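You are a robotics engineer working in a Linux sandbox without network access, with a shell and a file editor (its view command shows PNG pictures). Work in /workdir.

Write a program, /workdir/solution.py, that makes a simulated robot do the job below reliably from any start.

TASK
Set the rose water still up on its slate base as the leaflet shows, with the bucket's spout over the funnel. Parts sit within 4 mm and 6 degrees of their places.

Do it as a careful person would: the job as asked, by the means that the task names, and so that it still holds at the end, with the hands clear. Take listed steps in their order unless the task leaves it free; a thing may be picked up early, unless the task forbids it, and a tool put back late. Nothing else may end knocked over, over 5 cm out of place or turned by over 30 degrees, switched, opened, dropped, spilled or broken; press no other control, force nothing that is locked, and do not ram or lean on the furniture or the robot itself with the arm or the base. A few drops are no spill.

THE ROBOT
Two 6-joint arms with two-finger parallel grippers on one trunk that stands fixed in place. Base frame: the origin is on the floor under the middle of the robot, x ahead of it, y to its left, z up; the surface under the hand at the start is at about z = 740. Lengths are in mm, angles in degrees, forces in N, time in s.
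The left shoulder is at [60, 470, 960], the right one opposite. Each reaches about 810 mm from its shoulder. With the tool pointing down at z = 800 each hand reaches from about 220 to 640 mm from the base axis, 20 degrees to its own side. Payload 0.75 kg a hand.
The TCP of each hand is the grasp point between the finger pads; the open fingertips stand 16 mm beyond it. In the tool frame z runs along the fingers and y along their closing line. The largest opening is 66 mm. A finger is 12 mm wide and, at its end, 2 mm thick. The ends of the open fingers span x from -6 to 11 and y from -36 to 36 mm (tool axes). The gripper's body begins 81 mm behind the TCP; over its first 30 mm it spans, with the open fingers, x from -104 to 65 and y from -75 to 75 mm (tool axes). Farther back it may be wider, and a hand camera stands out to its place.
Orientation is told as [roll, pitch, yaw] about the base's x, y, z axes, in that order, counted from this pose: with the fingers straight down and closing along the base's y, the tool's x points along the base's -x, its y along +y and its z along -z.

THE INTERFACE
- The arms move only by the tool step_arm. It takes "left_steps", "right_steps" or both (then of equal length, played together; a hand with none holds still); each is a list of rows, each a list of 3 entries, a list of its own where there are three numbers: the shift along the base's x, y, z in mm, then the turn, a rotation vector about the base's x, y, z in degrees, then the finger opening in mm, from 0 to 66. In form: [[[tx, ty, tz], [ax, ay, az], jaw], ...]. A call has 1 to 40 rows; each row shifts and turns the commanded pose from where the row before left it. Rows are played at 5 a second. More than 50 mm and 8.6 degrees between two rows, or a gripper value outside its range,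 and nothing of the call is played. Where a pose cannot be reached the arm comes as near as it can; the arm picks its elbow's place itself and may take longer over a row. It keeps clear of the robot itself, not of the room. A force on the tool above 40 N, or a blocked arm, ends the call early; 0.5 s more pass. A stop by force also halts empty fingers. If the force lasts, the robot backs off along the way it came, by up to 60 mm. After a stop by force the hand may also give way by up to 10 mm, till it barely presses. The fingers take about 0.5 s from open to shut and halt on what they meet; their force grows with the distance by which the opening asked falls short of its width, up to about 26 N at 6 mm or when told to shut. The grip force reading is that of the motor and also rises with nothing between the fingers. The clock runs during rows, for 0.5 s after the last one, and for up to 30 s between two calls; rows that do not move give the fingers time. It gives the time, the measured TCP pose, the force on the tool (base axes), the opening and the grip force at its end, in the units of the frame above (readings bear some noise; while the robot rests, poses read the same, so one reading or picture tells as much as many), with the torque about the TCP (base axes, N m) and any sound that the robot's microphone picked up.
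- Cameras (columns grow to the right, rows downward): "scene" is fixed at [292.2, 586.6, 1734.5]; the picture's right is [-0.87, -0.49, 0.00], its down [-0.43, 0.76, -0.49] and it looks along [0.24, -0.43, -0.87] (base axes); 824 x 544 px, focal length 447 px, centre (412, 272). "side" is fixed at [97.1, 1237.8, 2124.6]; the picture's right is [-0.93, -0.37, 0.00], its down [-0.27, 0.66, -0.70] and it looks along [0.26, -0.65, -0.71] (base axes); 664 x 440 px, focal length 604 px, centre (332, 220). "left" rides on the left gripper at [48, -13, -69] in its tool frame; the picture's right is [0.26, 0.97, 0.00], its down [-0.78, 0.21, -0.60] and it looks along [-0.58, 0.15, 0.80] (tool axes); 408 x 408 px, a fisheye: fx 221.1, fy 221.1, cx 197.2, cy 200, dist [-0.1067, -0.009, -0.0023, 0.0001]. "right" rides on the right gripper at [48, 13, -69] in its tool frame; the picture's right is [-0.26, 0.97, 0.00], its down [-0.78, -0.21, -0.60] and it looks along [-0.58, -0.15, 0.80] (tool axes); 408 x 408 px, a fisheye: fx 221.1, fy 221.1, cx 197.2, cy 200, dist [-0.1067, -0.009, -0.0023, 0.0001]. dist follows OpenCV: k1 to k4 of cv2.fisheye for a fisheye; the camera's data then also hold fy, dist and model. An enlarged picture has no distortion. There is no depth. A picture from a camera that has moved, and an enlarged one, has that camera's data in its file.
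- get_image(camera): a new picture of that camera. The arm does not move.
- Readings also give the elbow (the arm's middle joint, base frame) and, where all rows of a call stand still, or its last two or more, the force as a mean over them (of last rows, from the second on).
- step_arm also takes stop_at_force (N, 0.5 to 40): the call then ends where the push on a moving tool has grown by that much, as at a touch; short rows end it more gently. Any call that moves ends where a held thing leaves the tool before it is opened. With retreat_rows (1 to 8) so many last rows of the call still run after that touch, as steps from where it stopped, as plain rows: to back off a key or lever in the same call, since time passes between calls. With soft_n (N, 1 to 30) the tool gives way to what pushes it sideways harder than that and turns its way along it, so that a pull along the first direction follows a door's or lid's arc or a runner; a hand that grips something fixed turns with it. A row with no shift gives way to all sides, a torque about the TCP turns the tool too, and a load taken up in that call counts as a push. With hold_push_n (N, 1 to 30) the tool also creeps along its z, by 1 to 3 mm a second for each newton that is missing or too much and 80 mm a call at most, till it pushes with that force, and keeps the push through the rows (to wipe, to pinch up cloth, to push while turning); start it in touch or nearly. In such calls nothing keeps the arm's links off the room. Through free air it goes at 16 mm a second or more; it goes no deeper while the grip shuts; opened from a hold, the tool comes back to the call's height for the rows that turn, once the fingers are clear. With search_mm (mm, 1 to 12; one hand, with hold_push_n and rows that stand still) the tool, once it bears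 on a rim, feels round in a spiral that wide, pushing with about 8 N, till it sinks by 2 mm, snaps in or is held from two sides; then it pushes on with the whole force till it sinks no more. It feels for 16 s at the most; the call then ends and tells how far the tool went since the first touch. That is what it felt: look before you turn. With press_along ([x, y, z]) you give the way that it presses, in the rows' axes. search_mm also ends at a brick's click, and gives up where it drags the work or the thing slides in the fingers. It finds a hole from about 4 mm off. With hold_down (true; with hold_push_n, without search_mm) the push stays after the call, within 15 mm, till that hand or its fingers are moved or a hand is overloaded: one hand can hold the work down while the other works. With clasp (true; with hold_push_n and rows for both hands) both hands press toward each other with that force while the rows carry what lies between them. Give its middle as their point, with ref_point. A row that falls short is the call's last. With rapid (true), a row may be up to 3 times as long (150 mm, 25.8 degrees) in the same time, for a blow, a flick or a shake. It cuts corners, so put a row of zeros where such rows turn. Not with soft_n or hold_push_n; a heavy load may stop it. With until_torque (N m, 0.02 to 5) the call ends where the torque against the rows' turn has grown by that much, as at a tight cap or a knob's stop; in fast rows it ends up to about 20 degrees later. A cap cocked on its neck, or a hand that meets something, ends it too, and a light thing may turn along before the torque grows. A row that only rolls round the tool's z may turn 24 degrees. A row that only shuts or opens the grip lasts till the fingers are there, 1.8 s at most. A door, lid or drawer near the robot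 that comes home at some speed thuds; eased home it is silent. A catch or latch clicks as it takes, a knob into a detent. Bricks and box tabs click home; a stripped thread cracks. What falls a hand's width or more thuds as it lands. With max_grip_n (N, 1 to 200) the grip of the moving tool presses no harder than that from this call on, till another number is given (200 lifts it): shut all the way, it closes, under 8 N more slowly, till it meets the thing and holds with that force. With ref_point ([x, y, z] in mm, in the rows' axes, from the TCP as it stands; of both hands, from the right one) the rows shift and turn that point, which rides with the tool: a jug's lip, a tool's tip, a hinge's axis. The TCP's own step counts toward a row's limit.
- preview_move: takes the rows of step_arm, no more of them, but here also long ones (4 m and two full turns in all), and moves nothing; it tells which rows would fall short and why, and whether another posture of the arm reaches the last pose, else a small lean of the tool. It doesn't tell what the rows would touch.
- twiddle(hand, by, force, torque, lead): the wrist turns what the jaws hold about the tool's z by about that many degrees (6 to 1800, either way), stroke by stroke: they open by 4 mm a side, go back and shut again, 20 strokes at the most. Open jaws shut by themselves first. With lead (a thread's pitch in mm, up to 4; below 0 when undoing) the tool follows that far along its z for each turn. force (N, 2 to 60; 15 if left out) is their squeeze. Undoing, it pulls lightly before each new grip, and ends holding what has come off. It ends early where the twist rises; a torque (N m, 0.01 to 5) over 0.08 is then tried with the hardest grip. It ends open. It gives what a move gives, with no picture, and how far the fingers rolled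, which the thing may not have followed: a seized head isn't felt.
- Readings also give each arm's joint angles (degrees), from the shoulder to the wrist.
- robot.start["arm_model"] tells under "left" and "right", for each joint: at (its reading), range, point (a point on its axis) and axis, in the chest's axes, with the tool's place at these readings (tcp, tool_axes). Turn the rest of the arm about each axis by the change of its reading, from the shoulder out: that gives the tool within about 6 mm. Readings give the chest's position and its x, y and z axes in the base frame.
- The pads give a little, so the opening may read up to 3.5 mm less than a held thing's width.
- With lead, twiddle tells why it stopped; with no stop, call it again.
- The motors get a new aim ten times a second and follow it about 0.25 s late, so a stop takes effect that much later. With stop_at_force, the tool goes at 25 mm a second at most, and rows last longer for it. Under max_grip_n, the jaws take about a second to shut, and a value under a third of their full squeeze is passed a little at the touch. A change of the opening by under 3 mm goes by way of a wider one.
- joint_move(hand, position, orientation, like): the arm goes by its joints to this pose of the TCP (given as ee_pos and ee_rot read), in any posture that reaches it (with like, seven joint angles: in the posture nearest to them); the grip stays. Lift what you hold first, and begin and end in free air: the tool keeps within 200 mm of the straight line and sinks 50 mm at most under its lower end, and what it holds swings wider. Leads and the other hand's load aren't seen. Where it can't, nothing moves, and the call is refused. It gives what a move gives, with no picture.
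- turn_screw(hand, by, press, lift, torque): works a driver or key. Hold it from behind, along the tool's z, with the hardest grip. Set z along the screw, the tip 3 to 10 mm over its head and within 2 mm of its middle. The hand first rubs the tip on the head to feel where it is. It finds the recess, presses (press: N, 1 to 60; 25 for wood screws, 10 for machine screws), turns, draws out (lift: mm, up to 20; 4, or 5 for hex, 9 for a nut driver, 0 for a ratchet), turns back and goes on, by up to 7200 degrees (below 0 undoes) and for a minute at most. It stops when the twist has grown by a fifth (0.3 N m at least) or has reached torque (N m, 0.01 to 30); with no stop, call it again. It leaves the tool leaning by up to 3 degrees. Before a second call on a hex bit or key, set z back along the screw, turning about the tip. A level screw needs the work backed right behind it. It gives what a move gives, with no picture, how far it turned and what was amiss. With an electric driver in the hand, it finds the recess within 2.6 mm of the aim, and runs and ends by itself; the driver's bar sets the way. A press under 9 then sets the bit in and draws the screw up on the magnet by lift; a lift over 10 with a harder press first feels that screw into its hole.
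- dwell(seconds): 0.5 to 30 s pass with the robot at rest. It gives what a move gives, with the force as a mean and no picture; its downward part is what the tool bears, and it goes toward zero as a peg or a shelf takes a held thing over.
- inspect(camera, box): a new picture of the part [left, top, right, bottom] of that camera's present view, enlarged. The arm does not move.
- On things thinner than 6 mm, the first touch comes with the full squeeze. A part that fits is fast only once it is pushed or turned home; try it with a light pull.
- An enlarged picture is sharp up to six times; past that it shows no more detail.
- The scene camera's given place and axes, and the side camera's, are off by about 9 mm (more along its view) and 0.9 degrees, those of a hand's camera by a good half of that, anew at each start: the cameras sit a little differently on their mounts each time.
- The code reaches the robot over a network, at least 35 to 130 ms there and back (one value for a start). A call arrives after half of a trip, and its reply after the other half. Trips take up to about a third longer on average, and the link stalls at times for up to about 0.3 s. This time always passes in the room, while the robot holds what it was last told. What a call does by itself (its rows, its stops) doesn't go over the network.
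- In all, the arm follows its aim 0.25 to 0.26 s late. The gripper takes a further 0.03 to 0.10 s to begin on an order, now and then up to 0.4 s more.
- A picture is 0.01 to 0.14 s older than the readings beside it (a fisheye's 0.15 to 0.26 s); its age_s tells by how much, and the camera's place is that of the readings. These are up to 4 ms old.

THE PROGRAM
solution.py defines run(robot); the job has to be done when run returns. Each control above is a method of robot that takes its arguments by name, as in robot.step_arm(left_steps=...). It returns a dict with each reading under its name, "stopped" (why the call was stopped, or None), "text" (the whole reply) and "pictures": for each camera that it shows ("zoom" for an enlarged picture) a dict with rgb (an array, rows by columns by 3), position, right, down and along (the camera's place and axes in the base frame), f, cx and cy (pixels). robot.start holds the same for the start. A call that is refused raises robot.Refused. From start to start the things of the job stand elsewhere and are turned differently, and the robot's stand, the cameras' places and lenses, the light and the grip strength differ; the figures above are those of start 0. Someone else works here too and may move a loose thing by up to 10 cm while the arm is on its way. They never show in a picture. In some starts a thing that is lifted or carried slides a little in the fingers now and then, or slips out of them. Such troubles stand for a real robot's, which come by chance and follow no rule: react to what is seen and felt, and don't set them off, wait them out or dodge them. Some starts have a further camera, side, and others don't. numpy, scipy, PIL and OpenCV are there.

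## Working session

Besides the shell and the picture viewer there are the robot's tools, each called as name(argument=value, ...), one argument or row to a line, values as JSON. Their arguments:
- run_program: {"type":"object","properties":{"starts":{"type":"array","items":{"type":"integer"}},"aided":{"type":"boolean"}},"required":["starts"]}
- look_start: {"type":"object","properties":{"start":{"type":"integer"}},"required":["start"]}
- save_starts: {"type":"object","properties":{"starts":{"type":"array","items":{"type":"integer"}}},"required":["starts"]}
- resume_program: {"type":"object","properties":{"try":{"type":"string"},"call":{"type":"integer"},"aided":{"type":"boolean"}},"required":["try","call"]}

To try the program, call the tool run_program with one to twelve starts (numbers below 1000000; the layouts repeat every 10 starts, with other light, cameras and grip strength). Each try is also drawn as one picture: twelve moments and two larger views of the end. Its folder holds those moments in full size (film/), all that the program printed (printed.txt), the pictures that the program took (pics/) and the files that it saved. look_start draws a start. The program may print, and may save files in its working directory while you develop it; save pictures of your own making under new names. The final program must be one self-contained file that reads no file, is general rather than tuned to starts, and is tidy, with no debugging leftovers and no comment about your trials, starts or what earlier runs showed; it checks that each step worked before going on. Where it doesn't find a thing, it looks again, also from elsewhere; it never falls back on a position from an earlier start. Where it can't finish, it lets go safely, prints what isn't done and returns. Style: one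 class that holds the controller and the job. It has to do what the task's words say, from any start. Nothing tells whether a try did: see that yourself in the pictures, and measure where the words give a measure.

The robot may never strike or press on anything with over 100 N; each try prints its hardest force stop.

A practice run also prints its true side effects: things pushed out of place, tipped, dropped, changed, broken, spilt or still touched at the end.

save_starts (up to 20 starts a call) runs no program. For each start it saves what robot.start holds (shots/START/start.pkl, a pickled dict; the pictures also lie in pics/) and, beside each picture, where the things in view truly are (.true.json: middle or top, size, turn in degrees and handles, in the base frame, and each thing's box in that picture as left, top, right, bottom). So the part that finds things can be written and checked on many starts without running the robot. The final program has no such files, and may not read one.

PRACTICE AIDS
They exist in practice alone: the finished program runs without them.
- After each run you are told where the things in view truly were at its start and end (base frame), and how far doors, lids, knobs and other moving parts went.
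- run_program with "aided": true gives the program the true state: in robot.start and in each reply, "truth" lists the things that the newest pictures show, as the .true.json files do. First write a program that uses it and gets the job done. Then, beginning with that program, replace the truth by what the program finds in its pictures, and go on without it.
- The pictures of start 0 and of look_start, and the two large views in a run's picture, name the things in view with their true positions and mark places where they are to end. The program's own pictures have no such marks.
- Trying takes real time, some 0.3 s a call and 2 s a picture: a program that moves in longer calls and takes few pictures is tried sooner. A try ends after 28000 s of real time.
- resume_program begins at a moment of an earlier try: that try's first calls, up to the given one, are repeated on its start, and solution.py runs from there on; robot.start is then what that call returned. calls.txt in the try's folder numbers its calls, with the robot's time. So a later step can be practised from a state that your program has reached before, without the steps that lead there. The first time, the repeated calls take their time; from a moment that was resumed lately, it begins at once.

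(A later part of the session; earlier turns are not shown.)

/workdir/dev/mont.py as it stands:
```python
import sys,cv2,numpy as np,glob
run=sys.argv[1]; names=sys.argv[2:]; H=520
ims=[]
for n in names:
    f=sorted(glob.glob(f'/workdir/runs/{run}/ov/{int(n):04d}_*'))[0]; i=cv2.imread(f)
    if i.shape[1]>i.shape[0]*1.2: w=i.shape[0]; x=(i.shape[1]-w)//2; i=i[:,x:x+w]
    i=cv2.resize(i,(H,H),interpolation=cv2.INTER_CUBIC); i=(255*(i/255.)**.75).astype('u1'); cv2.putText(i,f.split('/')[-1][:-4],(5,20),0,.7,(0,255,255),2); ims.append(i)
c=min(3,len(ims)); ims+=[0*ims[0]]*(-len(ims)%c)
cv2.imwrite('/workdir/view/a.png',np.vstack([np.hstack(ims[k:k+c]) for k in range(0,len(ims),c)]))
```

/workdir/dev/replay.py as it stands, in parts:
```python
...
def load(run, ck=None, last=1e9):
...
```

run_program(
  starts=[80,81,82,83,84,85,86,87,88,89],
)

```text
start 80: the program ran to its end; ended at 943 s after 574 calls; force stops 0; side effects: none; picture: runs/017_start80/film.png
truly, at the start (base frame, mm): slate still base middle [510.0, -20.0, 757.0], turned -90.0 degrees; spirit burner middle [366.0, 314.0, 761.0], turned 114.0 degrees; brass wick holder middle [391.0, 88.0, 753.0], turned 150.0 degrees; black pot stand middle [506.0, 487.0, 768.0], turned 179.0 degrees; copper pot middle [527.0, 209.0, 788.0], turned -71.0 degrees; sieve plate middle [625.0, 261.0, 760.0], turned -4.0 degrees; copper column middle [446.0, 367.0, 785.0], turned -76.0 degrees; rose petal basket middle [604.0, 353.0, 778.0], turned 134.0 degrees; onion dome middle [635.0, 62.0, 771.0], turned -4.0 degrees; rose water bottle middle [579.0, -359.0, 795.0], turned 155.0 degrees; drip funnel middle [618.0, -244.0, 770.0], turned -120.0 degrees; wooden pillar middle [616.0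, -510.0, 808.0], turned -138.0 degrees; cooling bucket middle [498.0, -234.0, 790.0], turned 25.0 degrees; cooling coil middle [678.0, -70.0, 786.0], turned 141.0 degrees; arched steam pipe middle [472.0, -403.0, 773.0], turned 102.0 degrees; boiler parts board middle [471.0, 294.0, 748.0], turned -90.0 degrees
truly, at the end (base frame, mm): slate still base middle [510.0, -20.0, 757.0], turned -90.0 degrees; spirit burner middle [510.0, 72.0, 770.0], turned 131.0 degrees; brass wick holder middle [511.0, 72.0, 784.0], turned 158.0 degrees; black pot stand middle [510.0, 72.0, 786.0], turned 128.0 degrees; copper pot middle [511.0, 71.0, 841.0], turned -96.0 degrees; sieve plate middle [512.0, 71.0, 877.0], turned -37.0 degrees; copper column middle [512.0, 71.0, 904.0], turned -98.0 degrees; rose petal basket middle [512.0, 71.0, 923.0], turned 95.0 degrees; onion dome middle [512.0, 72.0, 959.0], turned -33.0 degrees; rose water bottle middle [510.0, -121.0, 804.0], turned -177.0 degrees; drip funnel middle [510.0, -121.0, 851.0], turned -108.0 degrees; wooden pillar middle [511.0, -48.0, 826.0], turned -93.0 degrees; cooling bucket middle [511.0, -71.0, 924.0], turned -88.0 degrees; cooling coil middle [510.0, -48.0, 943.0], turned 145.0 degrees; arched steam pipe middle [511.0, 12.0, 1002.0], turned -91.0 degrees
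survey 220s cpu 32 []
the pot is not where it was
no grip takes the dome to its place
no grip takes the dome to its place
no grip takes the dome to its place
no grip takes the dome to its place
no grip takes the dome to its place
The still is set up.
end 1909s cpu 239 calls 574 seated 14

start 81: the program ran to its end; ended at 938 s after 547 calls; force stops 0; side effects: none; picture: runs/017_start81/film.png
truly, at the start (base frame, mm): slate still base middle [653.0, -107.0, 757.0], turned -6.0 degrees; spirit burner middle [505.0, 17.0, 752.0], turned 65.0 degrees; brass wick holder middle [355.0, 283.0, 762.0], turned 48.0 degrees; black pot stand middle [362.0, 435.0, 768.0], turned 126.0 degrees; copper pot middle [388.0, 2.0, 779.0], turned -19.0 degrees; sieve plate middle [453.0, 230.0, 762.0], turned -90.0 degrees; copper column middle [498.0, 460.0, 766.0], turned -1.0 degrees; rose petal basket middle [622.0, 62.0, 769.0], turned -111.0 degrees; onion dome middle [690.0, 349.0, 764.0], turned 112.0 degrees; rose water bottle middle [410.0, -359.0, 795.0], turned 128.0 degrees; drip funnel middle [703.0, -313.0, 761.0], turned 69.0 degrees; wooden pillar middle [772.0, -396.0, 808.0], turned -139.0 degrees; cooling bucket middle [522.0, -327.0, 790.0], turned -21.0 degrees; cooling coil middle [317.0, -374.0, 786.0], turned 104.0 degrees; arched steam pipe middle [417.0, -492.0, 768.0], turned 129.0 degrees; cooler parts board middle [490.0, -385.0, 752.0], turned -90.0 degrees
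truly, at the end (base frame, mm): slate still base middle [653.0, -107.0, 757.0], turned -6.0 degrees; spirit burner middle [562.0, -98.0, 770.0], turned 51.0 degrees; brass wick holder middle [562.0, -98.0, 784.0], turned -17.0 degrees; black pot stand middle [561.0, -99.0, 786.0], turned -29.0 degrees; copper pot middle [561.0, -99.0, 841.0], turned -37.0 degrees; sieve plate middle [562.0, -99.0, 877.0], turned 161.0 degrees; copper column middle [561.0, -99.0, 904.0], turned -163.0 degrees; rose petal basket middle [562.0, -100.0, 923.0], turned -127.0 degrees; onion dome middle [562.0, -99.0, 959.0], turned 109.0 degrees; rose water bottle middle [753.0, -118.0, 804.0], turned 17.0 degrees; drip funnel middle [753.0, -117.0, 851.0], turned 116.0 degrees; wooden pillar middle [682.0, -110.0, 826.0], turned -51.0 degrees; cooling bucket middle [704.0, -111.0, 924.0], turned -6.0 degrees; cooling coil middle [682.0, -108.0, 943.0], turned 31.0 degrees; arched steam pipe middle [621.0, -104.0, 1002.0], turned -4.0 degrees
survey 287s cpu 53 []
The still is set up.
end 1881s cpu 210 calls 547 seated 14

start 82: the program ran to its end; ended at 934 s after 485 calls; force stops 0; side effects: none; picture: runs/017_start82/film.png
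truly, at the start (base frame, mm): slate still base middle [537.0, -17.0, 757.0], turned 85.0 degrees; spirit burner middle [355.0, -149.0, 752.0], turned 59.0 degrees; brass wick holder middle [607.0, 277.0, 753.0], turned -34.0 degrees; black pot stand middle [284.0, 412.0, 773.0], turned 30.0 degrees; copper pot middle [425.0, 230.0, 788.0], turned -90.0 degrees; sieve plate middle [306.0, 120.0, 753.0], turned -49.0 degrees; copper column middle [581.0, 459.0, 776.0], turned 148.0 degrees; rose petal basket middle [379.0, 436.0, 774.0], turned -164.0 degrees; onion dome middle [639.0, 208.0, 769.0], turned -76.0 degrees; rose water bottle middle [433.0, -340.0, 795.0], turned 12.0 degrees; drip funnel middle [304.0, -291.0, 770.0], turned -115.0 degrees; wooden pillar middle [579.0, -393.0, 817.0], turned 150.0 degrees; cooling bucket middle [313.0, -529.0, 764.0], turned -172.0 degrees; cooling coil middle [567.0, -511.0, 786.0], turned 112.0 degrees; arched steam pipe middle [367.0, -2.0, 764.0], turned -144.0 degrees; boiler parts board middle [440.0, 295.0, 748.0], turned -90.0 degrees
truly, at the end (base frame, mm): slate still base middle [537.0, -17.0, 757.0], turned 84.0 degrees; spirit burner middle [527.0, -108.0, 770.0], turned 41.0 degrees; brass wick holder middle [527.0, -108.0, 784.0], turned -111.0 degrees; black pot stand middle [528.0, -109.0, 786.0], turned 160.0 degrees; copper pot middle [528.0, -109.0, 841.0], turned -14.0 degrees; sieve plate middle [528.0, -110.0, 877.0], turned -85.0 degrees; copper column middle [528.0, -109.0, 904.0], turned 152.0 degrees; rose petal basket middle [529.0, -110.0, 923.0], turned 34.0 degrees; onion dome middle [528.0, -109.0, 959.0], turned -63.0 degrees; rose water bottle middle [546.0, 83.0, 804.0],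 turned -80.0 degrees; drip funnel middle [546.0, 82.0, 851.0], turned 68.0 degrees; wooden pillar middle [539.0, 11.0, 826.0], turned 53.0 degrees; cooling bucket middle [543.0, 33.0, 924.0], turned 82.0 degrees; cooling coil middle [540.0, 10.0, 943.0], turned 59.0 degrees; arched steam pipe middle [534.0, -49.0, 1002.0], turned -95.0 degrees
survey 298s cpu 57 []
The still is set up.
end 1762s cpu 191 calls 485 seated 14

start 83: the program ran to its end; ended at 871 s after 527 calls; force stops 0; side effects: none; picture: runs/017_start83/film.png
truly, at the start (base frame, mm): slate still base middle [513.0, -120.0, 757.0], turned -89.0 degrees; spirit burner middle [399.0, -165.0, 752.0], turned 167.0 degrees; brass wick holder middle [432.0, 212.0, 762.0], turned -114.0 degrees; black pot stand middle [400.0, 340.0, 775.0], turned -112.0 degrees; copper pot middle [451.0, 108.0, 788.0], turned -94.0 degrees; sieve plate middle [382.0, -42.0, 753.0], turned -56.0 degrees; copper column middle [547.0, 419.0, 766.0], turned 177.0 degrees; rose petal basket middle [584.0, 156.0, 778.0], turned 80.0 degrees; onion dome middle [492.0, 208.0, 780.0], turned -5.0 degrees; rose water bottle middle [743.0, -533.0, 786.0], turned 180.0 degrees; drip funnel middle [354.0, -346.0, 770.0], turned -73.0 degrees; wooden pillar middle [593.0, -629.0, 764.0], turned -7.0 degrees; cooling bucket middle [419.0, -542.0, 792.0], turned 141.0 degrees; cooling coil middle [374.0, -243.0, 786.0], turned 157.0 degrees; arched steam pipe middle [733.0, -263.0, 764.0], turned -130.0 degrees; boiler parts board middle [501.0, 203.0, 748.0], turned -91.0 degrees
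truly, at the end (base frame, mm): slate still base middle [513.0, -121.0, 757.0], turned -89.0 degrees; spirit burner middle [511.0, -28.0, 770.0], turned 172.0 degrees; brass wick holder middle [511.0, -29.0, 784.0], turned 165.0 degrees; black pot stand middle [511.0, -29.0, 786.0], turned 82.0 degrees; copper pot middle [511.0, -29.0, 841.0], turned -101.0 degrees; sieve plate middle [511.0, -30.0, 877.0], turned -38.0 degrees; copper column middle [511.0, -30.0, 904.0], turned -3.0 degrees; rose petal basket middle [511.0, -31.0, 923.0], turned 19.0 degrees; onion dome middle [511.0, -29.0, 959.0], turned -113.0 degrees; rose water bottle middle [515.0, -221.0, 804.0], turned -156.0 degrees; drip funnel middle [515.0, -221.0, 851.0], turned -81.0 degrees; wooden pillar middle [514.0, -149.0, 826.0], turned -24.0 degrees; cooling bucket middle [515.0, -172.0, 924.0], turned -88.0 degrees; cooling coil middle [515.0, -148.0, 943.0], turned -9.0 degrees; arched steam pipe middle [513.0, -89.0, 1002.0], turned -88.0 degrees
survey 242s cpu 37 ['funnel [ 9.2 -2.7  0.8] t9/0']
the right arm was stopped: stopped in row 9 (right hand): the held thing left the tool; the commanded pose is now the measured one
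The still is set up.
end 1850s cpu 215 calls 527 seated 14

start 84: the program ran to its end; ended at 948 s after 529 calls; force stops 0; side effects: none; picture: runs/017_start84/film.png
truly, at the start (base frame, mm): slate still base middle [510.0, -70.0, 757.0], turned -90.0 degrees; spirit burner middle [663.0, -89.0, 752.0], turned -23.0 degrees; brass wick holder middle [428.0, 112.0, 753.0], turned -100.0 degrees; black pot stand middle [331.0, 305.0, 774.0], turned -36.0 degrees; copper pot middle [504.0, 261.0, 788.0], turned 27.0 degrees; sieve plate middle [383.0, 60.0, 753.0], turned -9.0 degrees; copper column middle [493.0, 365.0, 785.0], turned 81.0 degrees; rose petal basket middle [376.0, 459.0, 769.0], turned -95.0 degrees; onion dome middle [617.0, 267.0, 780.0], turned -41.0 degrees; rose water bottle middle [453.0, -265.0, 795.0], turned -62.0 degrees; drip funnel middle [471.0, -381.0, 770.0], turned -116.0 degrees; wooden pillar middle [624.0, -596.0, 764.0], turned -1.0 degrees; cooling bucket middle [712.0, -288.0, 764.0], turned 70.0 degrees; cooling coil middle [349.0, -34.0, 786.0], turned 91.0 degrees; arched steam pipe middle [406.0, -108.0, 764.0], turned -98.0 degrees; boiler parts board middle [490.0, 245.0, 748.0], turned -90.0 degrees
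truly, at the end (base frame, mm): slate still base middle [510.0, -70.0, 757.0], turned -90.0 degrees; spirit burner middle [510.0, 22.0, 770.0], turned -27.0 degrees; brass wick holder middle [510.0, 22.0, 784.0], turned 124.0 degrees; black pot stand middle [511.0, 22.0, 786.0], turned 97.0 degrees; copper pot middle [511.0, 22.0, 841.0], turned 31.0 degrees; sieve plate middle [512.0, 23.0, 877.0], turned -10.0 degrees; copper column middle [511.0, 22.0, 904.0], turned 75.0 degrees; rose petal basket middle [512.0, 21.0, 923.0], turned -3.0 degrees; onion dome middle [511.0, 22.0, 959.0], turned -63.0 degrees; rose water bottle middle [510.0, -170.0, 804.0], turned -52.0 degrees; drip funnel middle [510.0, -171.0, 851.0], turned -95.0 degrees; wooden pillar middle [510.0, -98.0, 826.0], turned 54.0 degrees; cooling bucket middle [511.0, -120.0, 924.0], turned -88.0 degrees; cooling coil middle [511.0, -97.0, 943.0], turned 80.0 degrees; arched steam pipe middle [511.0, -38.0, 1002.0], turned -90.0 degrees
survey 293s cpu 52 []
The still is set up.
end 1899s cpu 237 calls 529 seated 14

start 85: the program ran to its end; ended at 839 s after 461 calls; force stops 0; side effects: none; picture: runs/017_start85/film.png
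truly, at the start (base frame, mm): slate still base middle [450.0, -104.0, 757.0], turned 4.0 degrees; spirit burner middle [343.0, 241.0, 761.0], turned 29.0 degrees; brass wick holder middle [351.0, 362.0, 748.0], turned -68.0 degrees; black pot stand middle [560.0, 151.0, 777.0], turned -65.0 degrees; copper pot middle [425.0, 130.0, 788.0], turned -90.0 degrees; sieve plate middle [477.0, 277.0, 762.0], turned 0.0 degrees; copper column middle [415.0, 427.0, 776.0], turned 115.0 degrees; rose petal basket middle [369.0, 20.0, 769.0], turned -63.0 degrees; onion dome middle [517.0, 34.0, 771.0], turned -6.0 degrees; rose water bottle middle [523.0, -502.0, 795.0], turned 60.0 degrees; drip funnel middle [624.0, -633.0, 761.0], turned 39.0 degrees; wooden pillar middle [370.0, -642.0, 808.0], turned 123.0 degrees; cooling bucket middle [338.0, -424.0, 790.0], turned 54.0 degrees; cooling coil middle [472.0, -245.0, 786.0], turned 121.0 degrees; arched steam pipe middle [329.0, -243.0, 764.0], turned -39.0 degrees; cooler parts board middle [440.0, -435.0, 752.0], turned -90.0 degrees
truly, at the end (base frame, mm): slate still base middle [450.0, -104.0, 757.0], turned 4.0 degrees; spirit burner middle [358.0, -109.0, 770.0], turned 130.0 degrees; brass wick holder middle [358.0, -109.0, 784.0], turned 86.0 degrees; black pot stand middle [359.0, -110.0, 786.0], turned -94.0 degrees; copper pot middle [359.0, -110.0, 841.0], turned -101.0 degrees; sieve plate middle [359.0, -110.0, 877.0], turned 94.0 degrees; copper column middle [359.0, -110.0, 904.0], turned -160.0 degrees; rose petal basket middle [360.0, -110.0, 923.0], turned -75.0 degrees; onion dome middle [359.0, -111.0, 959.0], turned -15.0 degrees; rose water bottle middle [549.0, -98.0, 804.0], turned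 98.0 degrees; drip funnel middle [550.0, -98.0, 851.0], turned 97.0 degrees; wooden pillar middle [478.0, -102.0, 826.0], turned -169.0 degrees; cooling bucket middle [502.0, -101.0, 924.0], turned 2.0 degrees; cooling coil middle [479.0, -102.0, 943.0], turned 111.0 degrees; arched steam pipe middle [419.0, -106.0, 1002.0], turned 4.0 degrees; boiler parts board middle [440.0, 195.0, 748.0], turned -90.0 degrees
survey 283s cpu 50 []
The still is set up.
end 1641s cpu 186 calls 461 seated 14

start 86: the program ran to its end; ended at 1333 s after 632 calls; force stops 0; side effects: none; picture: runs/017_start86/film.png
truly, at the start (base frame, mm): slate still base middle [583.0, -78.0, 757.0], turned 173.0 degrees; spirit burner middle [555.0, 208.0, 761.0], turned 158.0 degrees; brass wick holder middle [310.0, 66.0, 753.0], turned 124.0 degrees; black pot stand middle [479.0, 487.0, 768.0], turned 60.0 degrees; copper pot middle [524.0, 353.0, 788.0], turned -73.0 degrees; sieve plate middle [307.0, 482.0, 753.0], turned 29.0 degrees; copper column middle [503.0, 52.0, 776.0], turned -11.0 degrees; rose petal basket middle [329.0, 335.0, 778.0], turned 13.0 degrees; onion dome middle [580.0, 61.0, 771.0], turned -3.0 degrees; rose water bottle middle [333.0, -113.0, 786.0], turned -47.0 degrees; drip funnel middle [306.0, -458.0, 753.0], turned 108.0 degrees; wooden pillar middle [637.0, -265.0, 808.0], turned -57.0 degrees; cooling bucket middle [443.0, -217.0, 790.0], turned -2.0 degrees; cooling coil middle [665.0, -375.0, 786.0], turned 80.0 degrees; arched steam pipe middle [318.0, -317.0, 768.0], turned -37.0 degrees; boiler parts board middle [440.0, 295.0, 748.0], turned -90.0 degrees
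truly, at the end (base frame, mm): slate still base middle [583.0, -78.0, 757.0], turned 173.0 degrees; spirit burner middle [675.0, -89.0, 770.0], turned 132.0 degrees; brass wick holder middle [675.0, -89.0, 784.0], turned 34.0 degrees; black pot stand middle [675.0, -89.0, 786.0], turned -1.0 degrees; copper pot middle [675.0, -89.0, 841.0], turned -120.0 degrees; sieve plate middle [676.0, -88.0, 877.0], turned -111.0 degrees; copper column middle [676.0, -88.0, 904.0], turned -36.0 degrees; rose petal basket middle [676.0, -89.0, 923.0], turned 0.0 degrees; onion dome middle [676.0, -88.0, 959.0], turned -22.0 degrees; rose water bottle middle [483.0, -66.0, 804.0], turned -32.0 degrees; drip funnel middle [484.0, -65.0, 851.0], turned -2.0 degrees; wooden pillar middle [556.0, -75.0, 826.0], turned -42.0 degrees; cooling bucket middle [533.0, -72.0, 924.0], turned 171.0 degrees; cooling coil middle [556.0, -75.0, 943.0], turned 131.0 degrees; arched steam pipe middle [616.0, -81.0, 1002.0], turned 174.0 degrees; cooler parts board middle [434.0, -322.0, 752.0], turned -91.0 degrees
survey 559s cpu 107 ['wick holder MISSING']
The still is set up.
end 2290s cpu 282 calls 632 seated 14

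start 87: the program ran to its end; ended at 968 s after 403 calls; force stops 0; side effects: none; picture: runs/017_start87/film.png
truly, at the start (base frame, mm): slate still base middle [488.0, -5.0, 757.0], turned -13.0 degrees; spirit burner middle [467.0, 375.0, 761.0], turned -5.0 degrees; brass wick holder middle [495.0, 448.0, 753.0], turned -69.0 degrees; black pot stand middle [594.0, 282.0, 777.0], turned 71.0 degrees; copper pot middle [443.0, 167.0, 788.0], turned -177.0 degrees; sieve plate middle [536.0, 151.0, 762.0], turned -137.0 degrees; copper column middle [615.0, 170.0, 785.0], turned 100.0 degrees; rose petal basket middle [518.0, 300.0, 778.0], turned -87.0 degrees; onion dome middle [621.0, 479.0, 771.0], turned -113.0 degrees; rose water bottle middle [316.0, -286.0, 786.0], turned -86.0 degrees; drip funnel middle [368.0, -160.0, 761.0], turned -83.0 degrees; wooden pillar middle [692.0, -175.0, 808.0], turned -167.0 degrees; cooling bucket middle [605.0, -435.0, 790.0], turned -169.0 degrees; cooling coil middle [490.0, -165.0, 786.0], turned 118.0 degrees; arched steam pipe middle [420.0, -275.0, 768.0], turned 98.0 degrees; boiler parts board middle [489.0, 276.0, 748.0], turned -94.0 degrees
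truly, at the end (base frame, mm): slate still base middle [488.0, -4.0, 757.0], turned -13.0 degrees; spirit burner middle [398.0, 17.0, 770.0], turned -42.0 degrees; brass wick holder middle [399.0, 18.0, 784.0], turned -119.0 degrees; black pot stand middle [560.0, 224.0, 777.0], turned -21.0 degrees; copper pot middle [444.0, 166.0, 788.0], turned -177.0 degrees; sieve plate middle [537.0, 150.0, 762.0], turned -137.0 degrees; copper column middle [616.0, 169.0, 785.0], turned 100.0 degrees; rose petal basket middle [519.0, 300.0, 778.0], turned -87.0 degrees; onion dome middle [621.0, 479.0, 771.0], turned -113.0 degrees; rose water bottle middle [316.0, -286.0, 786.0], turned -86.0 degrees; drip funnel middle [368.0, -160.0, 761.0], turned -83.0 degrees; wooden pillar middle [692.0, -175.0, 808.0], turned -167.0 degrees; cooling bucket middle [605.0, -435.0, 790.0], turned -169.0 degrees; cooling coil middle [490.0, -165.0, 786.0], turned 118.0 degrees; arched steam pipe middle [420.0, -275.0, 768.0], turned 98.0 degrees
survey 584s cpu 130 ['stand MISSING']
Not in place: stand, pot, sieve, column, basket, dome, bottle, funnel, pillar, bucket, coil, pipe
end 1641s cpu 290 calls 403 seated 2

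start 88: the program ran to its end; ended at 1256 s after 625 calls; force stops 0; side effects: none; picture: runs/017_start88/film.png
truly, at the start (base frame, mm): slate still base middle [641.0, 129.0, 757.0], turned -1.0 degrees; spirit burner middle [358.0, 401.0, 761.0], turned -105.0 degrees; brass wick holder middle [671.0, 393.0, 753.0], turned 1.0 degrees; black pot stand middle [328.0, 523.0, 774.0], turned -117.0 degrees; copper pot middle [318.0, 292.0, 782.0], turned 0.0 degrees; sieve plate middle [392.0, 189.0, 753.0], turned 133.0 degrees; copper column middle [476.0, 417.0, 785.0], turned -18.0 degrees; rose petal basket middle [490.0, 266.0, 769.0], turned -169.0 degrees; onion dome middle [464.0, 576.0, 780.0], turned -156.0 degrees; rose water bottle middle [478.0, -393.0, 786.0], turned -13.0 degrees; drip funnel middle [501.0, -271.0, 770.0], turned -156.0 degrees; wooden pillar middle [702.0, -389.0, 808.0], turned 33.0 degrees; cooling bucket middle [616.0, -105.0, 790.0], turned 51.0 degrees; cooling coil middle [634.0, 10.0, 786.0], turned -145.0 degrees; arched steam pipe middle [411.0, -133.0, 773.0], turned -23.0 degrees; cooler parts board middle [473.0, -174.0, 752.0], turned -90.0 degrees
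truly, at the end (base frame, mm): slate still base middle [641.0, 129.0, 757.0], turned -1.0 degrees; spirit burner middle [550.0, 131.0, 770.0], turned -170.0 degrees; brass wick holder middle [549.0, 130.0, 784.0], turned -24.0 degrees; black pot stand middle [549.0, 130.0, 786.0], turned -69.0 degrees; copper pot middle [549.0, 130.0, 841.0], turned -163.0 degrees; sieve plate middle [549.0, 130.0, 877.0], turned 133.0 degrees; copper column middle [549.0, 130.0, 904.0], turned -40.0 degrees; rose petal basket middle [550.0, 129.0, 923.0], turned -148.0 degrees; onion dome middle [549.0, 130.0, 959.0], turned -71.0 degrees; rose water bottle middle [742.0, 127.0, 804.0], turned 143.0 degrees; drip funnel middle [742.0, 127.0, 851.0], turned -46.0 degrees; wooden pillar middle [670.0, 129.0, 826.0], turned 0.0 degrees; cooling bucket middle [692.0, 130.0, 924.0], turned 0.0 degrees; cooling coil middle [670.0, 130.0, 943.0], turned 137.0 degrees; arched steam pipe middle [610.0, 130.0, 1002.0], turned 0.0 degrees
survey 476s cpu 91 []
The still is set up.
end 2258s cpu 273 calls 625 seated 14

start 89: the program ran to its end; ended at 2391 s after 840 calls; force stops 0; side effects: still dome on the floor; picture: runs/017_start89/film.png
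truly, at the start (base frame, mm): slate still base middle [460.0, -20.0, 757.0], turned -90.0 degrees; spirit burner middle [299.0, 0.0, 752.0], turned -125.0 degrees; brass wick holder middle [289.0, 480.0, 753.0], turned 126.0 degrees; black pot stand middle [355.0, 416.0, 777.0], turned -115.0 degrees; copper pot middle [626.0, -25.0, 779.0], turned -74.0 degrees; sieve plate middle [519.0, 433.0, 759.0], turned 156.0 degrees; copper column middle [590.0, 113.0, 776.0], turned -43.0 degrees; rose petal basket middle [534.0, 271.0, 778.0], turned -40.0 degrees; onion dome middle [341.0, 98.0, 771.0], turned 73.0 degrees; rose water bottle middle [638.0, -128.0, 786.0], turned 100.0 degrees; drip funnel middle [291.0, -484.0, 761.0], turned 19.0 degrees; wooden pillar middle [427.0, -514.0, 808.0], turned -14.0 degrees; cooling bucket middle [546.0, -295.0, 790.0], turned 73.0 degrees; cooling coil middle [331.0, -125.0, 786.0], turned -10.0 degrees; arched steam pipe middle [330.0, -335.0, 768.0], turned 19.0 degrees; cooler parts board middle [440.0, -335.0, 752.0], turned -90.0 degrees
truly, at the end (base frame, mm): slate still base middle [460.0, -20.0, 757.0], turned -90.0 degrees; spirit burner middle [460.0, 72.0, 770.0], turned -101.0 degrees; brass wick holder middle [459.0, 72.0, 784.0], turned 74.0 degrees; black pot stand middle [461.0, 72.0, 786.0], turned 82.0 degrees; copper pot middle [461.0, 72.0, 841.0], turned -58.0 degrees; sieve plate middle [461.0, 73.0, 877.0], turned 98.0 degrees; copper column middle [461.0, 72.0, 904.0], turned -34.0 degrees; rose petal basket middle [462.0, 71.0, 923.0], turned -53.0 degrees; onion dome middle [417.0, 202.0, 24.0], turned -132.0 degrees; rose water bottle middle [638.0, -128.0, 786.0], turned 100.0 degrees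; drip funnel middle [291.0, -484.0, 761.0], turned 19.0 degrees; wooden pillar middle [427.0, -514.0, 808.0], turned -14.0 degrees; cooling bucket middle [546.0, -295.0, 790.0], turned 73.0 degrees; cooling coil middle [331.0, -125.0, 786.0], turned -10.0 degrees; arched steam pipe middle [330.0, -335.0, 768.0], turned 19.0 degrees; boiler parts board middle [440.0, 295.0, 748.0], turned -90.0 degrees
survey 295s cpu 56 ['stand [6.4 1.2 8.4] t23/0']
the left arm was stopped: stopped in row 10 (left hand): the held thing left the tool; the commanded pose is now the measured one
the dome was not found
the dome was not found
the dome is not where it was
the dome was not found
the dome was not found
the dome was not found
the dome was not found
the dome was not found
Not in place: dome, bottle, funnel, pillar, bucket, coil, pipe
end 3539s cpu 747 calls 840 seated 7
```

```bash
cd /workdir; cat dev/ev.sh dev/lg.sh; W=170 dev/lg.sh 017_start89 'CHECKPOINT dome ' 'CHECKPOINT dome2' | head -70
```

```text
#!/bin/bash
# ev.sh run from to [n]
grep ">>" /workdir/runs/$1/log.txt | sed -n "/CHECKPOINT $2/,/CHECKPOINT $3/p" | sed 's/^[^>]*>> //; s/wanted /w/; s/ aside / a/; s/ height / h/; s/ lean / l/; s/ seen \[True, True\(, True\)\?\]//; s/ seen//; s/  */ /g; s/True/T/g; s/None/?/g; s/False/F/g' | head -${4:-100} | tr '\n' ';' | cut -c1-${W:-2600}; echo
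#!/bin/bash
# lg.sh run from to  (patterns)
sed -n "/$2/,/${3:-ZZZZ}/p" /workdir/runs/$1/log.txt | sed 's/  */ /g; s/\[ /[/g; s/ \]/]/g; s/ rows / r/; s/<run_path>.Trouble: //; s/^ *\([0-9]*\)\/ *[0-9]*/\1/' | cut -c1-${W:-200}
828 >> CHECKPOINT dome call 236
831 0237_scene | dome ? q0.00 s0.00
834 planned dome None
834 0238_scene | slate + q0.79 s0.34 x2 d0.0 | bottle ? q0.00 s0.00 | funnel + q0.76 s1.00 x0 d0.0 | pillar + q0.81 s1.00 x0 d0.0 | bucket + q0.59 s1.00 x0 d0.0 | coil + 
834 >> PICK dome left width 19 tilt 15 cost 1.2 at [341. 101.1 771.] q [-51.7 27.8 103.3 -3.3 35.4 4.6]
839 #239 l r18 pos [330.4 116.6 898.5] F [4. -3.5 -1.1] w 34.7 
844 #241 l r12 pos [340.2 103.7 840.] F [-0.6 1.2 0.3] w 34.7 
846 0240_left | dome + q0.69 s1.00 x1 d0.0
848 #243 l r7 pos [343.4 102.4 818.] F [-1.4 2.5 0.9] w 34.7 
849 #244 l r7 pos [344.7 100.4 805.4] F [-2. 3.6 1.] w 34.7 
853 #245 l r8 pos [345.2 97. 806.9] F [-1.4 3. 1.4] w 18.3 
858 #246 l r10 pos [345.5 97.3 838.3] F [1.1 -1.6 0.6] w 0.1 stopped in row 10 (left hand): the held thing left the tool; the commanded pose is now the measured one ['hea
858 0242_left | dome + q0.68 s1.00 x0 d0.0
858 >> TROUBLE the left arm was stopped: stopped in row 10 (left hand): the held thing left the tool; the commanded pose is now the measured one
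859 0247_left | dome ? q0.04 s0.57
859 >> TROUBLE the dome left the fingers
860 #248 l r0 pos [345.3 97.6 838.2] F [-1.7 1.4 -0.5] w 0.1 
865 #249 l r18 pos [116.5 215.1 1039.9] F [1.5 -2.2 1.5] w 0.1 
869 0250_scene | slate + q0.68 s0.71 x11 d0.0
871 0251_side | slate + q0.68 s0.73 x1 d0.0
872 0252_scene | burner ? q0.83 s0.09
874 0253_side | burner ? q0.67 s0.12
876 0254_scene | stand ? q0.36 s0.30
878 0255_side | stand ? q0.35 s0.38
880 0256_scene | pot + q0.74 s0.52 x2 d0.0
882 0257_side | pot + q0.74 s0.58 x1 d0.0
884 0258_scene | column + q0.67 s0.80 x1 d0.1
885 0259_side | column + q0.60 s0.71 x2 d0.1
887 0260_scene | basket + q0.79 s0.51 x4 d0.0
887 0261_side | basket + q0.88 s0.45 x1 d0.1
887 >> STILL burn 0.3/0.3/0.1 wick 0.4/-0.0/0.3 stan 0.2/0.3/0.2 pot 0.9/0.1/0.1 siev 0.5/0.3/0.0 colu 0.9/0.1/0.1 bask 0.6/-0.1/0.2
887 >> CHECKPOINT dome2 call 261
```

View /workdir/runs/017_start87/film.png

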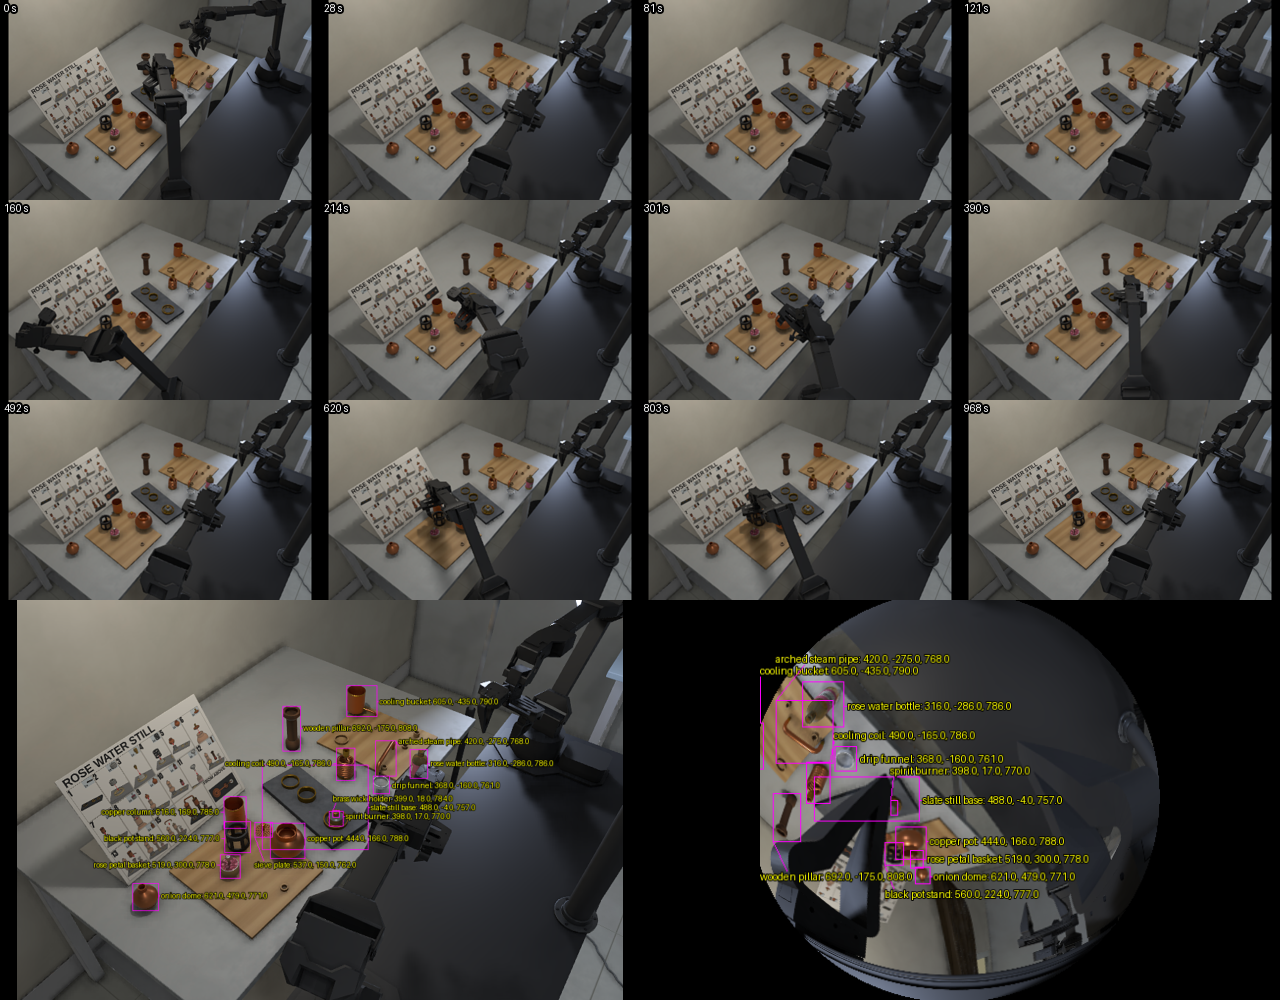

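```bash
cd /workdir; grep -E "found stand|CHECKPOINT|TROUBLE|planned" runs/017_start87/log.txt | cut -c1-140 | head -90
```

```text
 266/ 67 >> found stand L2 [578.2 266.7 787.3] tilt 32 q0.47 -> False 0.47
 584/130 >> CHECKPOINT burner call 104
 594/133 planned burner None
 666/136 >> CHECKPOINT wick call 127
 672/138 planned wick holder None
 737/142 >> CHECKPOINT stand call 151
 901/191 >> found stand L2 [588.1 269.2 787.7] tilt 35 q0.44 -> False 0.44
 919/193 >> found stand L2 [590.7 283.9 786.6] tilt 28 q0.47 -> False 0.47
 956/203 >> found stand L2 [587.3 276.1 778.2] tilt 177 q0.56 -> True 0.47
 962/208 planned stand [548.8 220.7 806.3]
1022/210 >> CHECKPOINT stand2 call 215
1035/218 planned stand [547.7 221.3 807.5]
1094/220 >> CHECKPOINT stand3 call 237
1107/227 planned stand [548.5 221.  806.8]
1159/229 >> CHECKPOINT stand4 call 258
1172/235 planned stand [548.  221.5 807.3]
1234/237 >> CHECKPOINT stand5 call 282
1247/245 planned stand [548.  221.6 807.4]
1318/248 >> CHECKPOINT stand6 call 307
1329/254 planned stand [548.6 221.1 806.7]
1387/256 >> CHECKPOINT stand7 call 330
1407/265 planned stand [548.1 221.3 807.2]
1474/267 >> CHECKPOINT stand8 call 355
1492/277 planned stand [548.6 221.1 806.8]
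1547/279 >> CHECKPOINT stand9 call 377
1563/288 planned stand [547.9 221.5 807.4]
```

```bash
cd /workdir; grep -E "heard|hea" runs/017_start89/log.txt | cut -c1-400 | head; W=170 dev/lg.sh 017_start89 'CHECKPOINT dome2' 'CHECKPOINT dome4' | grep -E "found|TROUBLE|CHECK" | head -30; python dev/mont.py 017_start89 242 247 262 263
```

```text
 858/105 #246 l rows 10 pos [345.5  97.3 838.3] F [ 1.1 -1.6  0.6] w 0.1 stopped in row 10 (left hand): the held thing left the tool; the commanded pose is now the measured one ['heard: thud']
887 >> CHECKPOINT dome2 call 261
1163 >> TROUBLE the dome was not found
1192 >> CHECKPOINT dome3 call 329
1526 >> TROUBLE the dome was not found
1555 >> CHECKPOINT dome4 call 402
```

View /workdir/view/a.png

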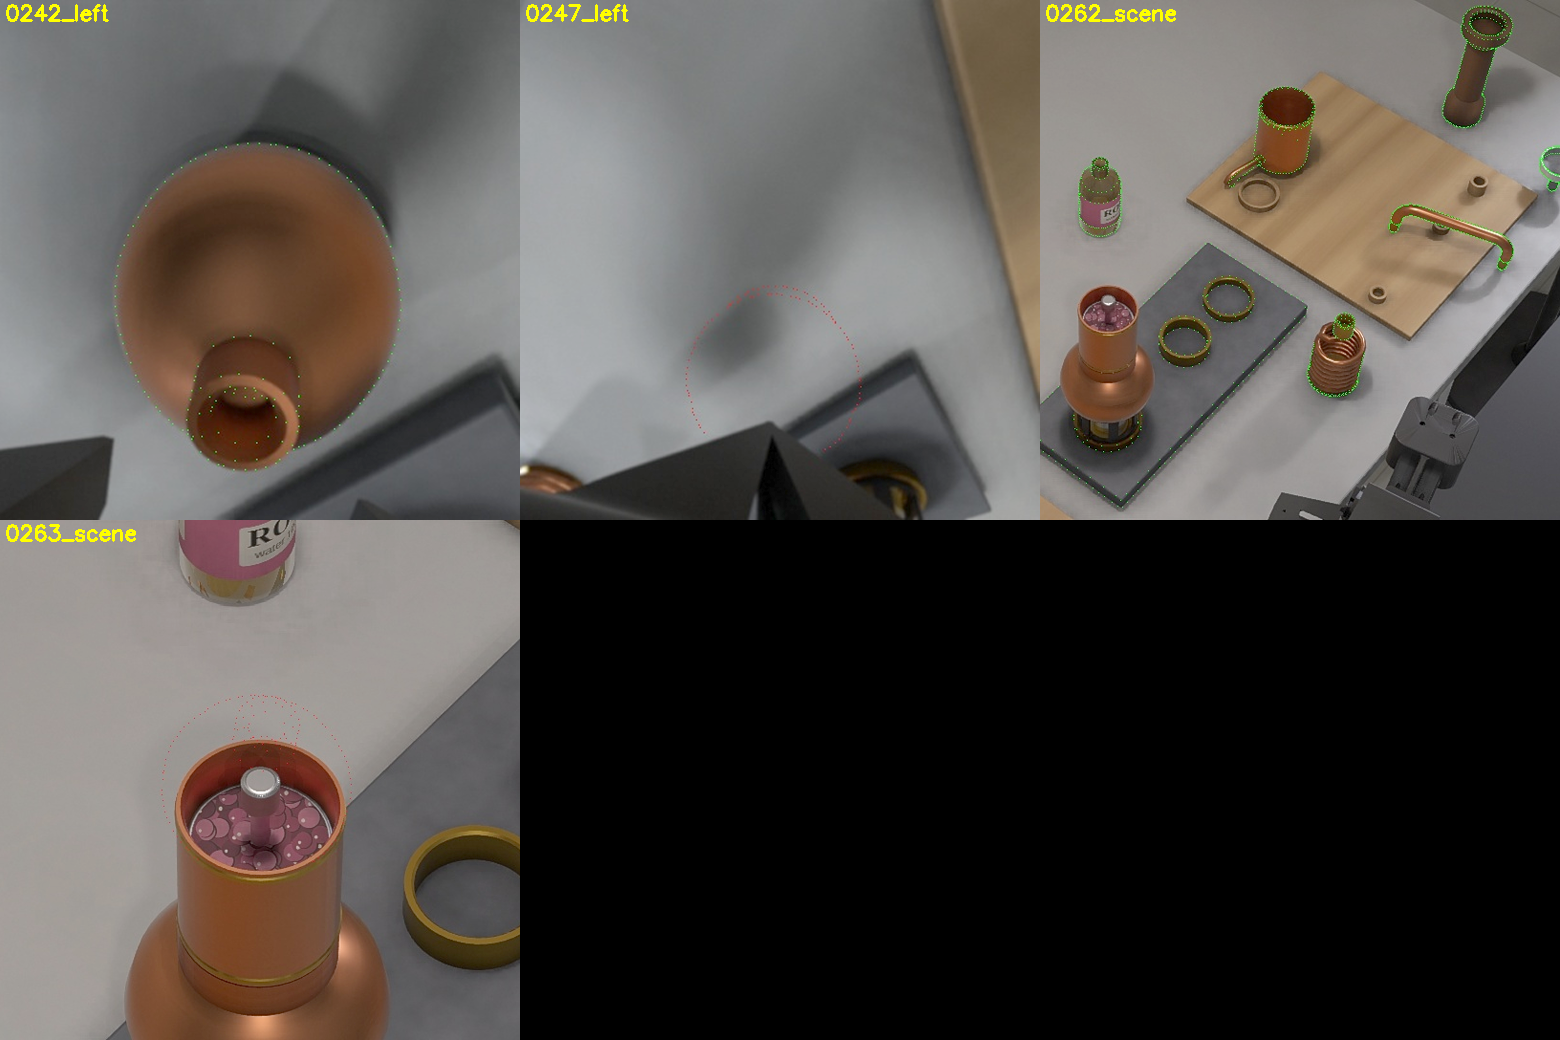

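```bash
cd /workdir; sed -n '230,262p' runs/017_start89/calls.txt | cut -c1-200; W=230 dev/lg.sh 017_start87 'found stand L2 .587' 'CHECKPOINT stand2' | head -50
```

```text
230 419.2 s inspect
231 421.9 s step_arm
232 422.0 s inspect
233 425.2 s step_arm
234 427.8 s step_arm
235 427.9 s inspect
236 428.4 s inspect
237 428.8 s inspect
238 428.9 s inspect
239 434.7 s step_arm
240 434.8 s inspect
241 438.1 s step_arm
242 438.2 s inspect
243 440.3 s step_arm
244 442.3 s step_arm
245 444.8 s step_arm
246 447.9 s step_arm
247 447.9 s inspect
248 448.8 s joint_move
249 453.0 s step_arm
250 453.1 s inspect
251 453.4 s inspect
252 453.7 s inspect
253 454.0 s inspect
254 454.2 s inspect
255 454.5 s inspect
256 454.7 s inspect
257 455.0 s inspect
258 455.2 s inspect
259 455.5 s inspect
260 455.7 s inspect
261 455.9 s inspect
262 456.2 s inspect
956 >> found stand L2 [587.3 276.1 778.2] tilt 177 q0.56 -> True 0.47
962 planned stand [548.8 220.7 806.3]
962 >> PICK stand left width 58 tilt -180 cost 1.2 at [587.1 275.4 778.2] q [-16.8 58.2 52.5 -7.8 69.7 -79.6]
971 #196 l r23 pos [598.3 285. 860.] F [-2.4 1.2 0.3] w 66.0 
976 #198 l r12 pos [597.8 286.8 797.7] F [0.8 -0.6 2.] w 66.0 
978 0197_left | stand + q0.40 s1.00 x17 d1.7 | boiler + q0.95 s0.10 x1 d0.0 | basket + q0.92 s0.20 x7 d0.1
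979 #200 l r7 pos [595.5 286.7 776.] F [-0.9 -0.3 1.3] w 66.0 
982 #201 l r7 pos [595.5 286.3 766.8] F [-3.2 1.7 4.6] w 65.7 
986 #202 l r8 pos [595.8 285.8 766.6] F [0.3 1. 6.2] w 56.3 
990 #203 l r10 pos [596.7 285.9 797.9] F [4.5 -1.5 -3.8] w 56.3 
992 0199_left | stand + q0.42 s1.00 x10 d0.9 | boiler + q0.89 s0.16 x1 d0.0 | basket + q0.97 s0.34 x3 d0.1
992 0204_left | stand + q0.45 s0.98 x1 d0.6
992 >> in hand: shift [-0.6 0.2 2.] turn [0.2 -2.5 -0.1] width 56.3
998 #205 l r22 pos [559.2 224. 790.5] F [2. -0.2 0.5] w 56.3 
1004 #207 l r8 pos [558.8 223. 772.7] F [-4.8 2.8 0.1] w 56.3 
1005 0206_left | stand + q0.43 s0.97 x0 d0.2
1008 #209 l r6 pos [561.1 221.9 769.] F [-2.3 1. 0.5] w 56.3 
1010 0208_left | stand + q0.40 s0.98 x0 d0.2
1012 #211 l r5 pos [560. 223.2 767.9] F [0. -0.5 3.7] w 56.3 
1015 #212 l r5 pos [559.9 223.1 767.9] F [-2.1 0.8 4.2] w 56.3 
1017 #213 l r6 pos [559.9 223. 767.7] F [-1.3 0.4 1.9] w 65.9 
1020 #214 l r10 pos [558.4 223.1 813.] F [-0.9 0.3 -2.7] w 65.9 
1022 0210_left | stand + q0.39 s0.97 x0 d0.1
1022 0215_left | stand + q0.42 s1.00 x1 d1.0
1022 >> CHECKPOINT stand2 call 215
```

```bash
cd /workdir; grep -H "left the tool" runs/*/log.txt | grep -v TROUBLE | sed 's/(.* hand): the held.*measured one//; s/  */ /g' | cut -c1-200; ls runs/017_start89/pics | head -8; ls runs/017_start89/pics | wc -l; ls runs/017_start89/film; for r in 016_start72 016_start77 017_start83; do grep -A40 "left the fingers" runs/$r/log.txt | grep -E "found|left the" | cut -c1-150; done
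```

```text
runs/012_start47/log.txt: 294/ 57 #75 l rows 30 pos [400.5 13.6 820. ] F [ 1.2 -1.5 -0.8] w 0.3 stopped in row 30 
runs/015_start64/log.txt:1157/154 #333 r rows 40 pos [ 623.2 -664.1 808.6] F [-1.7 0.7 0.2] w 0.0 stopped in row 1 
runs/016_start72/log.txt: 281/ 71 #77 r rows 10 pos [ 351.7 -140.5 803.1] F [0.9 2.2 0.4] w 0.0 stopped in row 10 
runs/016_start77/log.txt: 328/ 46 #106 l rows 10 pos [595.1 284.2 839. ] F [ 1.1 -0.4 0.1] w 0.0 stopped in row 10 
runs/016_start77/log.txt: 652/ 83 #212 l rows 26 pos [500.7 65.1 962.5] F [-0.6 1.7 0.4] w 0.0 stopped in row 13 
runs/017_start83/log.txt:1336/142 #392 r rows 28 pos [ 435.4 -258.1 939.2] F [0.5 1.1 1.3] w 0.0 stopped in row 9 
runs/017_start89/log.txt: 858/105 #246 l rows 10 pos [345.5 97.3 838.3] F [ 1.1 -1.6 0.6] w 0.1 stopped in row 10 ['heard: thud']
000_left.json
000_left.png
000_right.json
000_right.png
000_scene.json
000_scene.png
000_side.json
000_side.png
1038
00_0s.png
01_65s.png
02_142s.png
03_208s.png
04_329s.png
05_539s.png
06_840s.png
07_1104s.png
08_1371s.png
09_1609s.png
10_1993s.png
11_2391s.png
 283/ 72 >> TROUBLE the burner left the fingers
 309/ 76 >> found burner L0 [ 357.7 -145.3  752. ] tilt 0 q0.73 -> True 0.66
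 330/ 46 >> TROUBLE the stand left the fingers
 372/ 56 >> found stand L0 [590.3 274.5 777. ] tilt 0 q0.66 -> True 0.64
 653/ 83 >> TROUBLE the column left the fingers
 696/ 90 >> found column L0 [555.4  98.8 776. ] tilt 0 q0.60 -> True 0.58
1338/142 >> TROUBLE the coil left the fingers
1405/156 >> found coil L1 [ 533.  -332.5  774.4] tilt 89 q0.83 -> True 0.81
```

```bash
cd /workdir; ls runs/017_start89/pics | grep png | sed -n 1,12p | tr '\n' ' '; ls runs/017_start89/pics | grep -E "^(2[34][0-9]|1[23][0-9])_.*png" | tr '\n' ' '; python - <<'E'
import pickle
f=open('/workdir/runs/017_start89/rec.pkl','rb')
while True:
    r=pickle.load(f)
    if r[0] in (244,245,246):
        print(r[0],r[1],{k:v for k,v in r[3].items() if k not in('pictures',) and 'right' not in k and 'chest' not in k}, list(r[3].get('pictures',{})))
        if r[0]>244: print([( [round(x,1) for x in a],j) for a,b,j in r[2]['left_steps']])
    if r[0]>246: break
E
```

```text
000_left.png 000_right.png 000_scene.png 000_side.png 007_zoom.png 008_zoom.png 010_zoom.png 011_zoom.png 012_zoom.png 013_zoom.png 014_zoom.png 015_zoom.png 120_zoom.png 122_zoom.png 126_zoom.png 127_zoom.png 128_zoom.png 129_zoom.png 132_zoom.png 133_zoom.png 135_zoom.png 230_zoom.png 231_zoom.png 234_zoom.png 236_zoom.png 238_zoom.png 241_zoom.png 242_zoom.png 243_zoom.png 244_zoom.png 247_zoom.png 249_zoom.png 244 step_arm {'stopped': None, 't': 442.3, 'left_ee_pos': [344.7, 100.4, 805.4], 'left_ee_rot': [-1.1, -13.2, -53.9], 'left_ft_force': [-2.0, 3.6, 1.0], 'left_mean force': [-2.21, 3.17, 0.77], 'left_ft_torque': [0.03, 0.01, 0.04], 'left_grip_width': 34.7, 'left_gripper_force': 0.1, 'left_joint angles': [51.7, 28.2, 0.0, 102.6, 2.7, 36.1, -4.3], 'left_elbow': [181.9, 318.5, 1196.4], "left joints allow a turn about the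 tool's z of": [170.0, -180.0]} []
245 step_arm {'stopped': None, 't': 444.8, 'left_ee_pos': [345.2, 97.0, 806.9], 'left_ee_rot': [-1.4, -13.8, -54.0], 'left_ft_force': [-1.4, 3.0, 1.4], 'left_mean force': [-1.82, 2.54, 2.07], 'left_ft_torque': [-0.07, -0.09, -0.02], 'left_grip_width': 18.3, 'left_gripper_force': 26.4, 'left_joint angles': [51.8, 28.2, 0.0, 102.3, 3.2, 35.8, -4.8], 'left_elbow': [181.9, 318.5, 1196.4], "left joints allow a turn about the tool's z of": [170.0, -180.0]} []
[([0.0, 0.0, 0.0], 30.2), ([0.0, 0.0, 0.0], 25.4), ([0.0, 0.0, 0.0], 20.6), ([0.0, 0.0, 0.0], 15.8), ([0.0, 0.0, 0.0], 11.0), ([0.0, 0.0, 0.0], 0.0), ([0.0, 0.0, 0.0], 0.0), ([0.0, 0.0, 0.0], 0.0)]
246 step_arm {'stopped': 'stopped in row 10 (left hand): the held thing left the tool; the commanded pose is now the measured one', 't': 447.9, 'left_ee_pos': [345.5, 97.3, 838.3], 'left_ee_rot': [-1.3, -13.5, -54.1], 'left_ft_force': [1.1, -1.6, 0.6], 'left_mean force': [0.01, 0.41, -2.41], 'left_ft_torque': [0.04, 0.07, 0.03], 'left_grip_width': 0.1, 'left_gripper_force': 20.5, 'left_joint angles': [51.8, 24.8, 0.0, 101.0, 2.8, 40.9, -4.4], 'left_elbow': [172.7, 329.1, 1207.1], "left joints allow a turn about the tool's z of": [170.0, -180.0], 'heard': 'thud', 'stopped in row 10 (left hand)': 'the held thing left the tool; the commanded pose is now the measured one'} []
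[([5.1, -2.8, 12.5], 0.0), ([-0.1, 0.1, 3.5], 0.0), ([-0.1, 0.1, 5.3], 0.0), ([-0.2, 0.2, 6.2], 0.0), ([-0.1, 0.2, 6.2], 0.0), ([-0.1, 0.1, 5.3], 0.0), ([-0.1, 0.1, 3.5], 0.0), ([-0.0, 0.0, 1.2], 0.0), ([0.0, 0.0, -0.0], 0.0), ([0.0, 0.0, -0.0], 0.0)]
```

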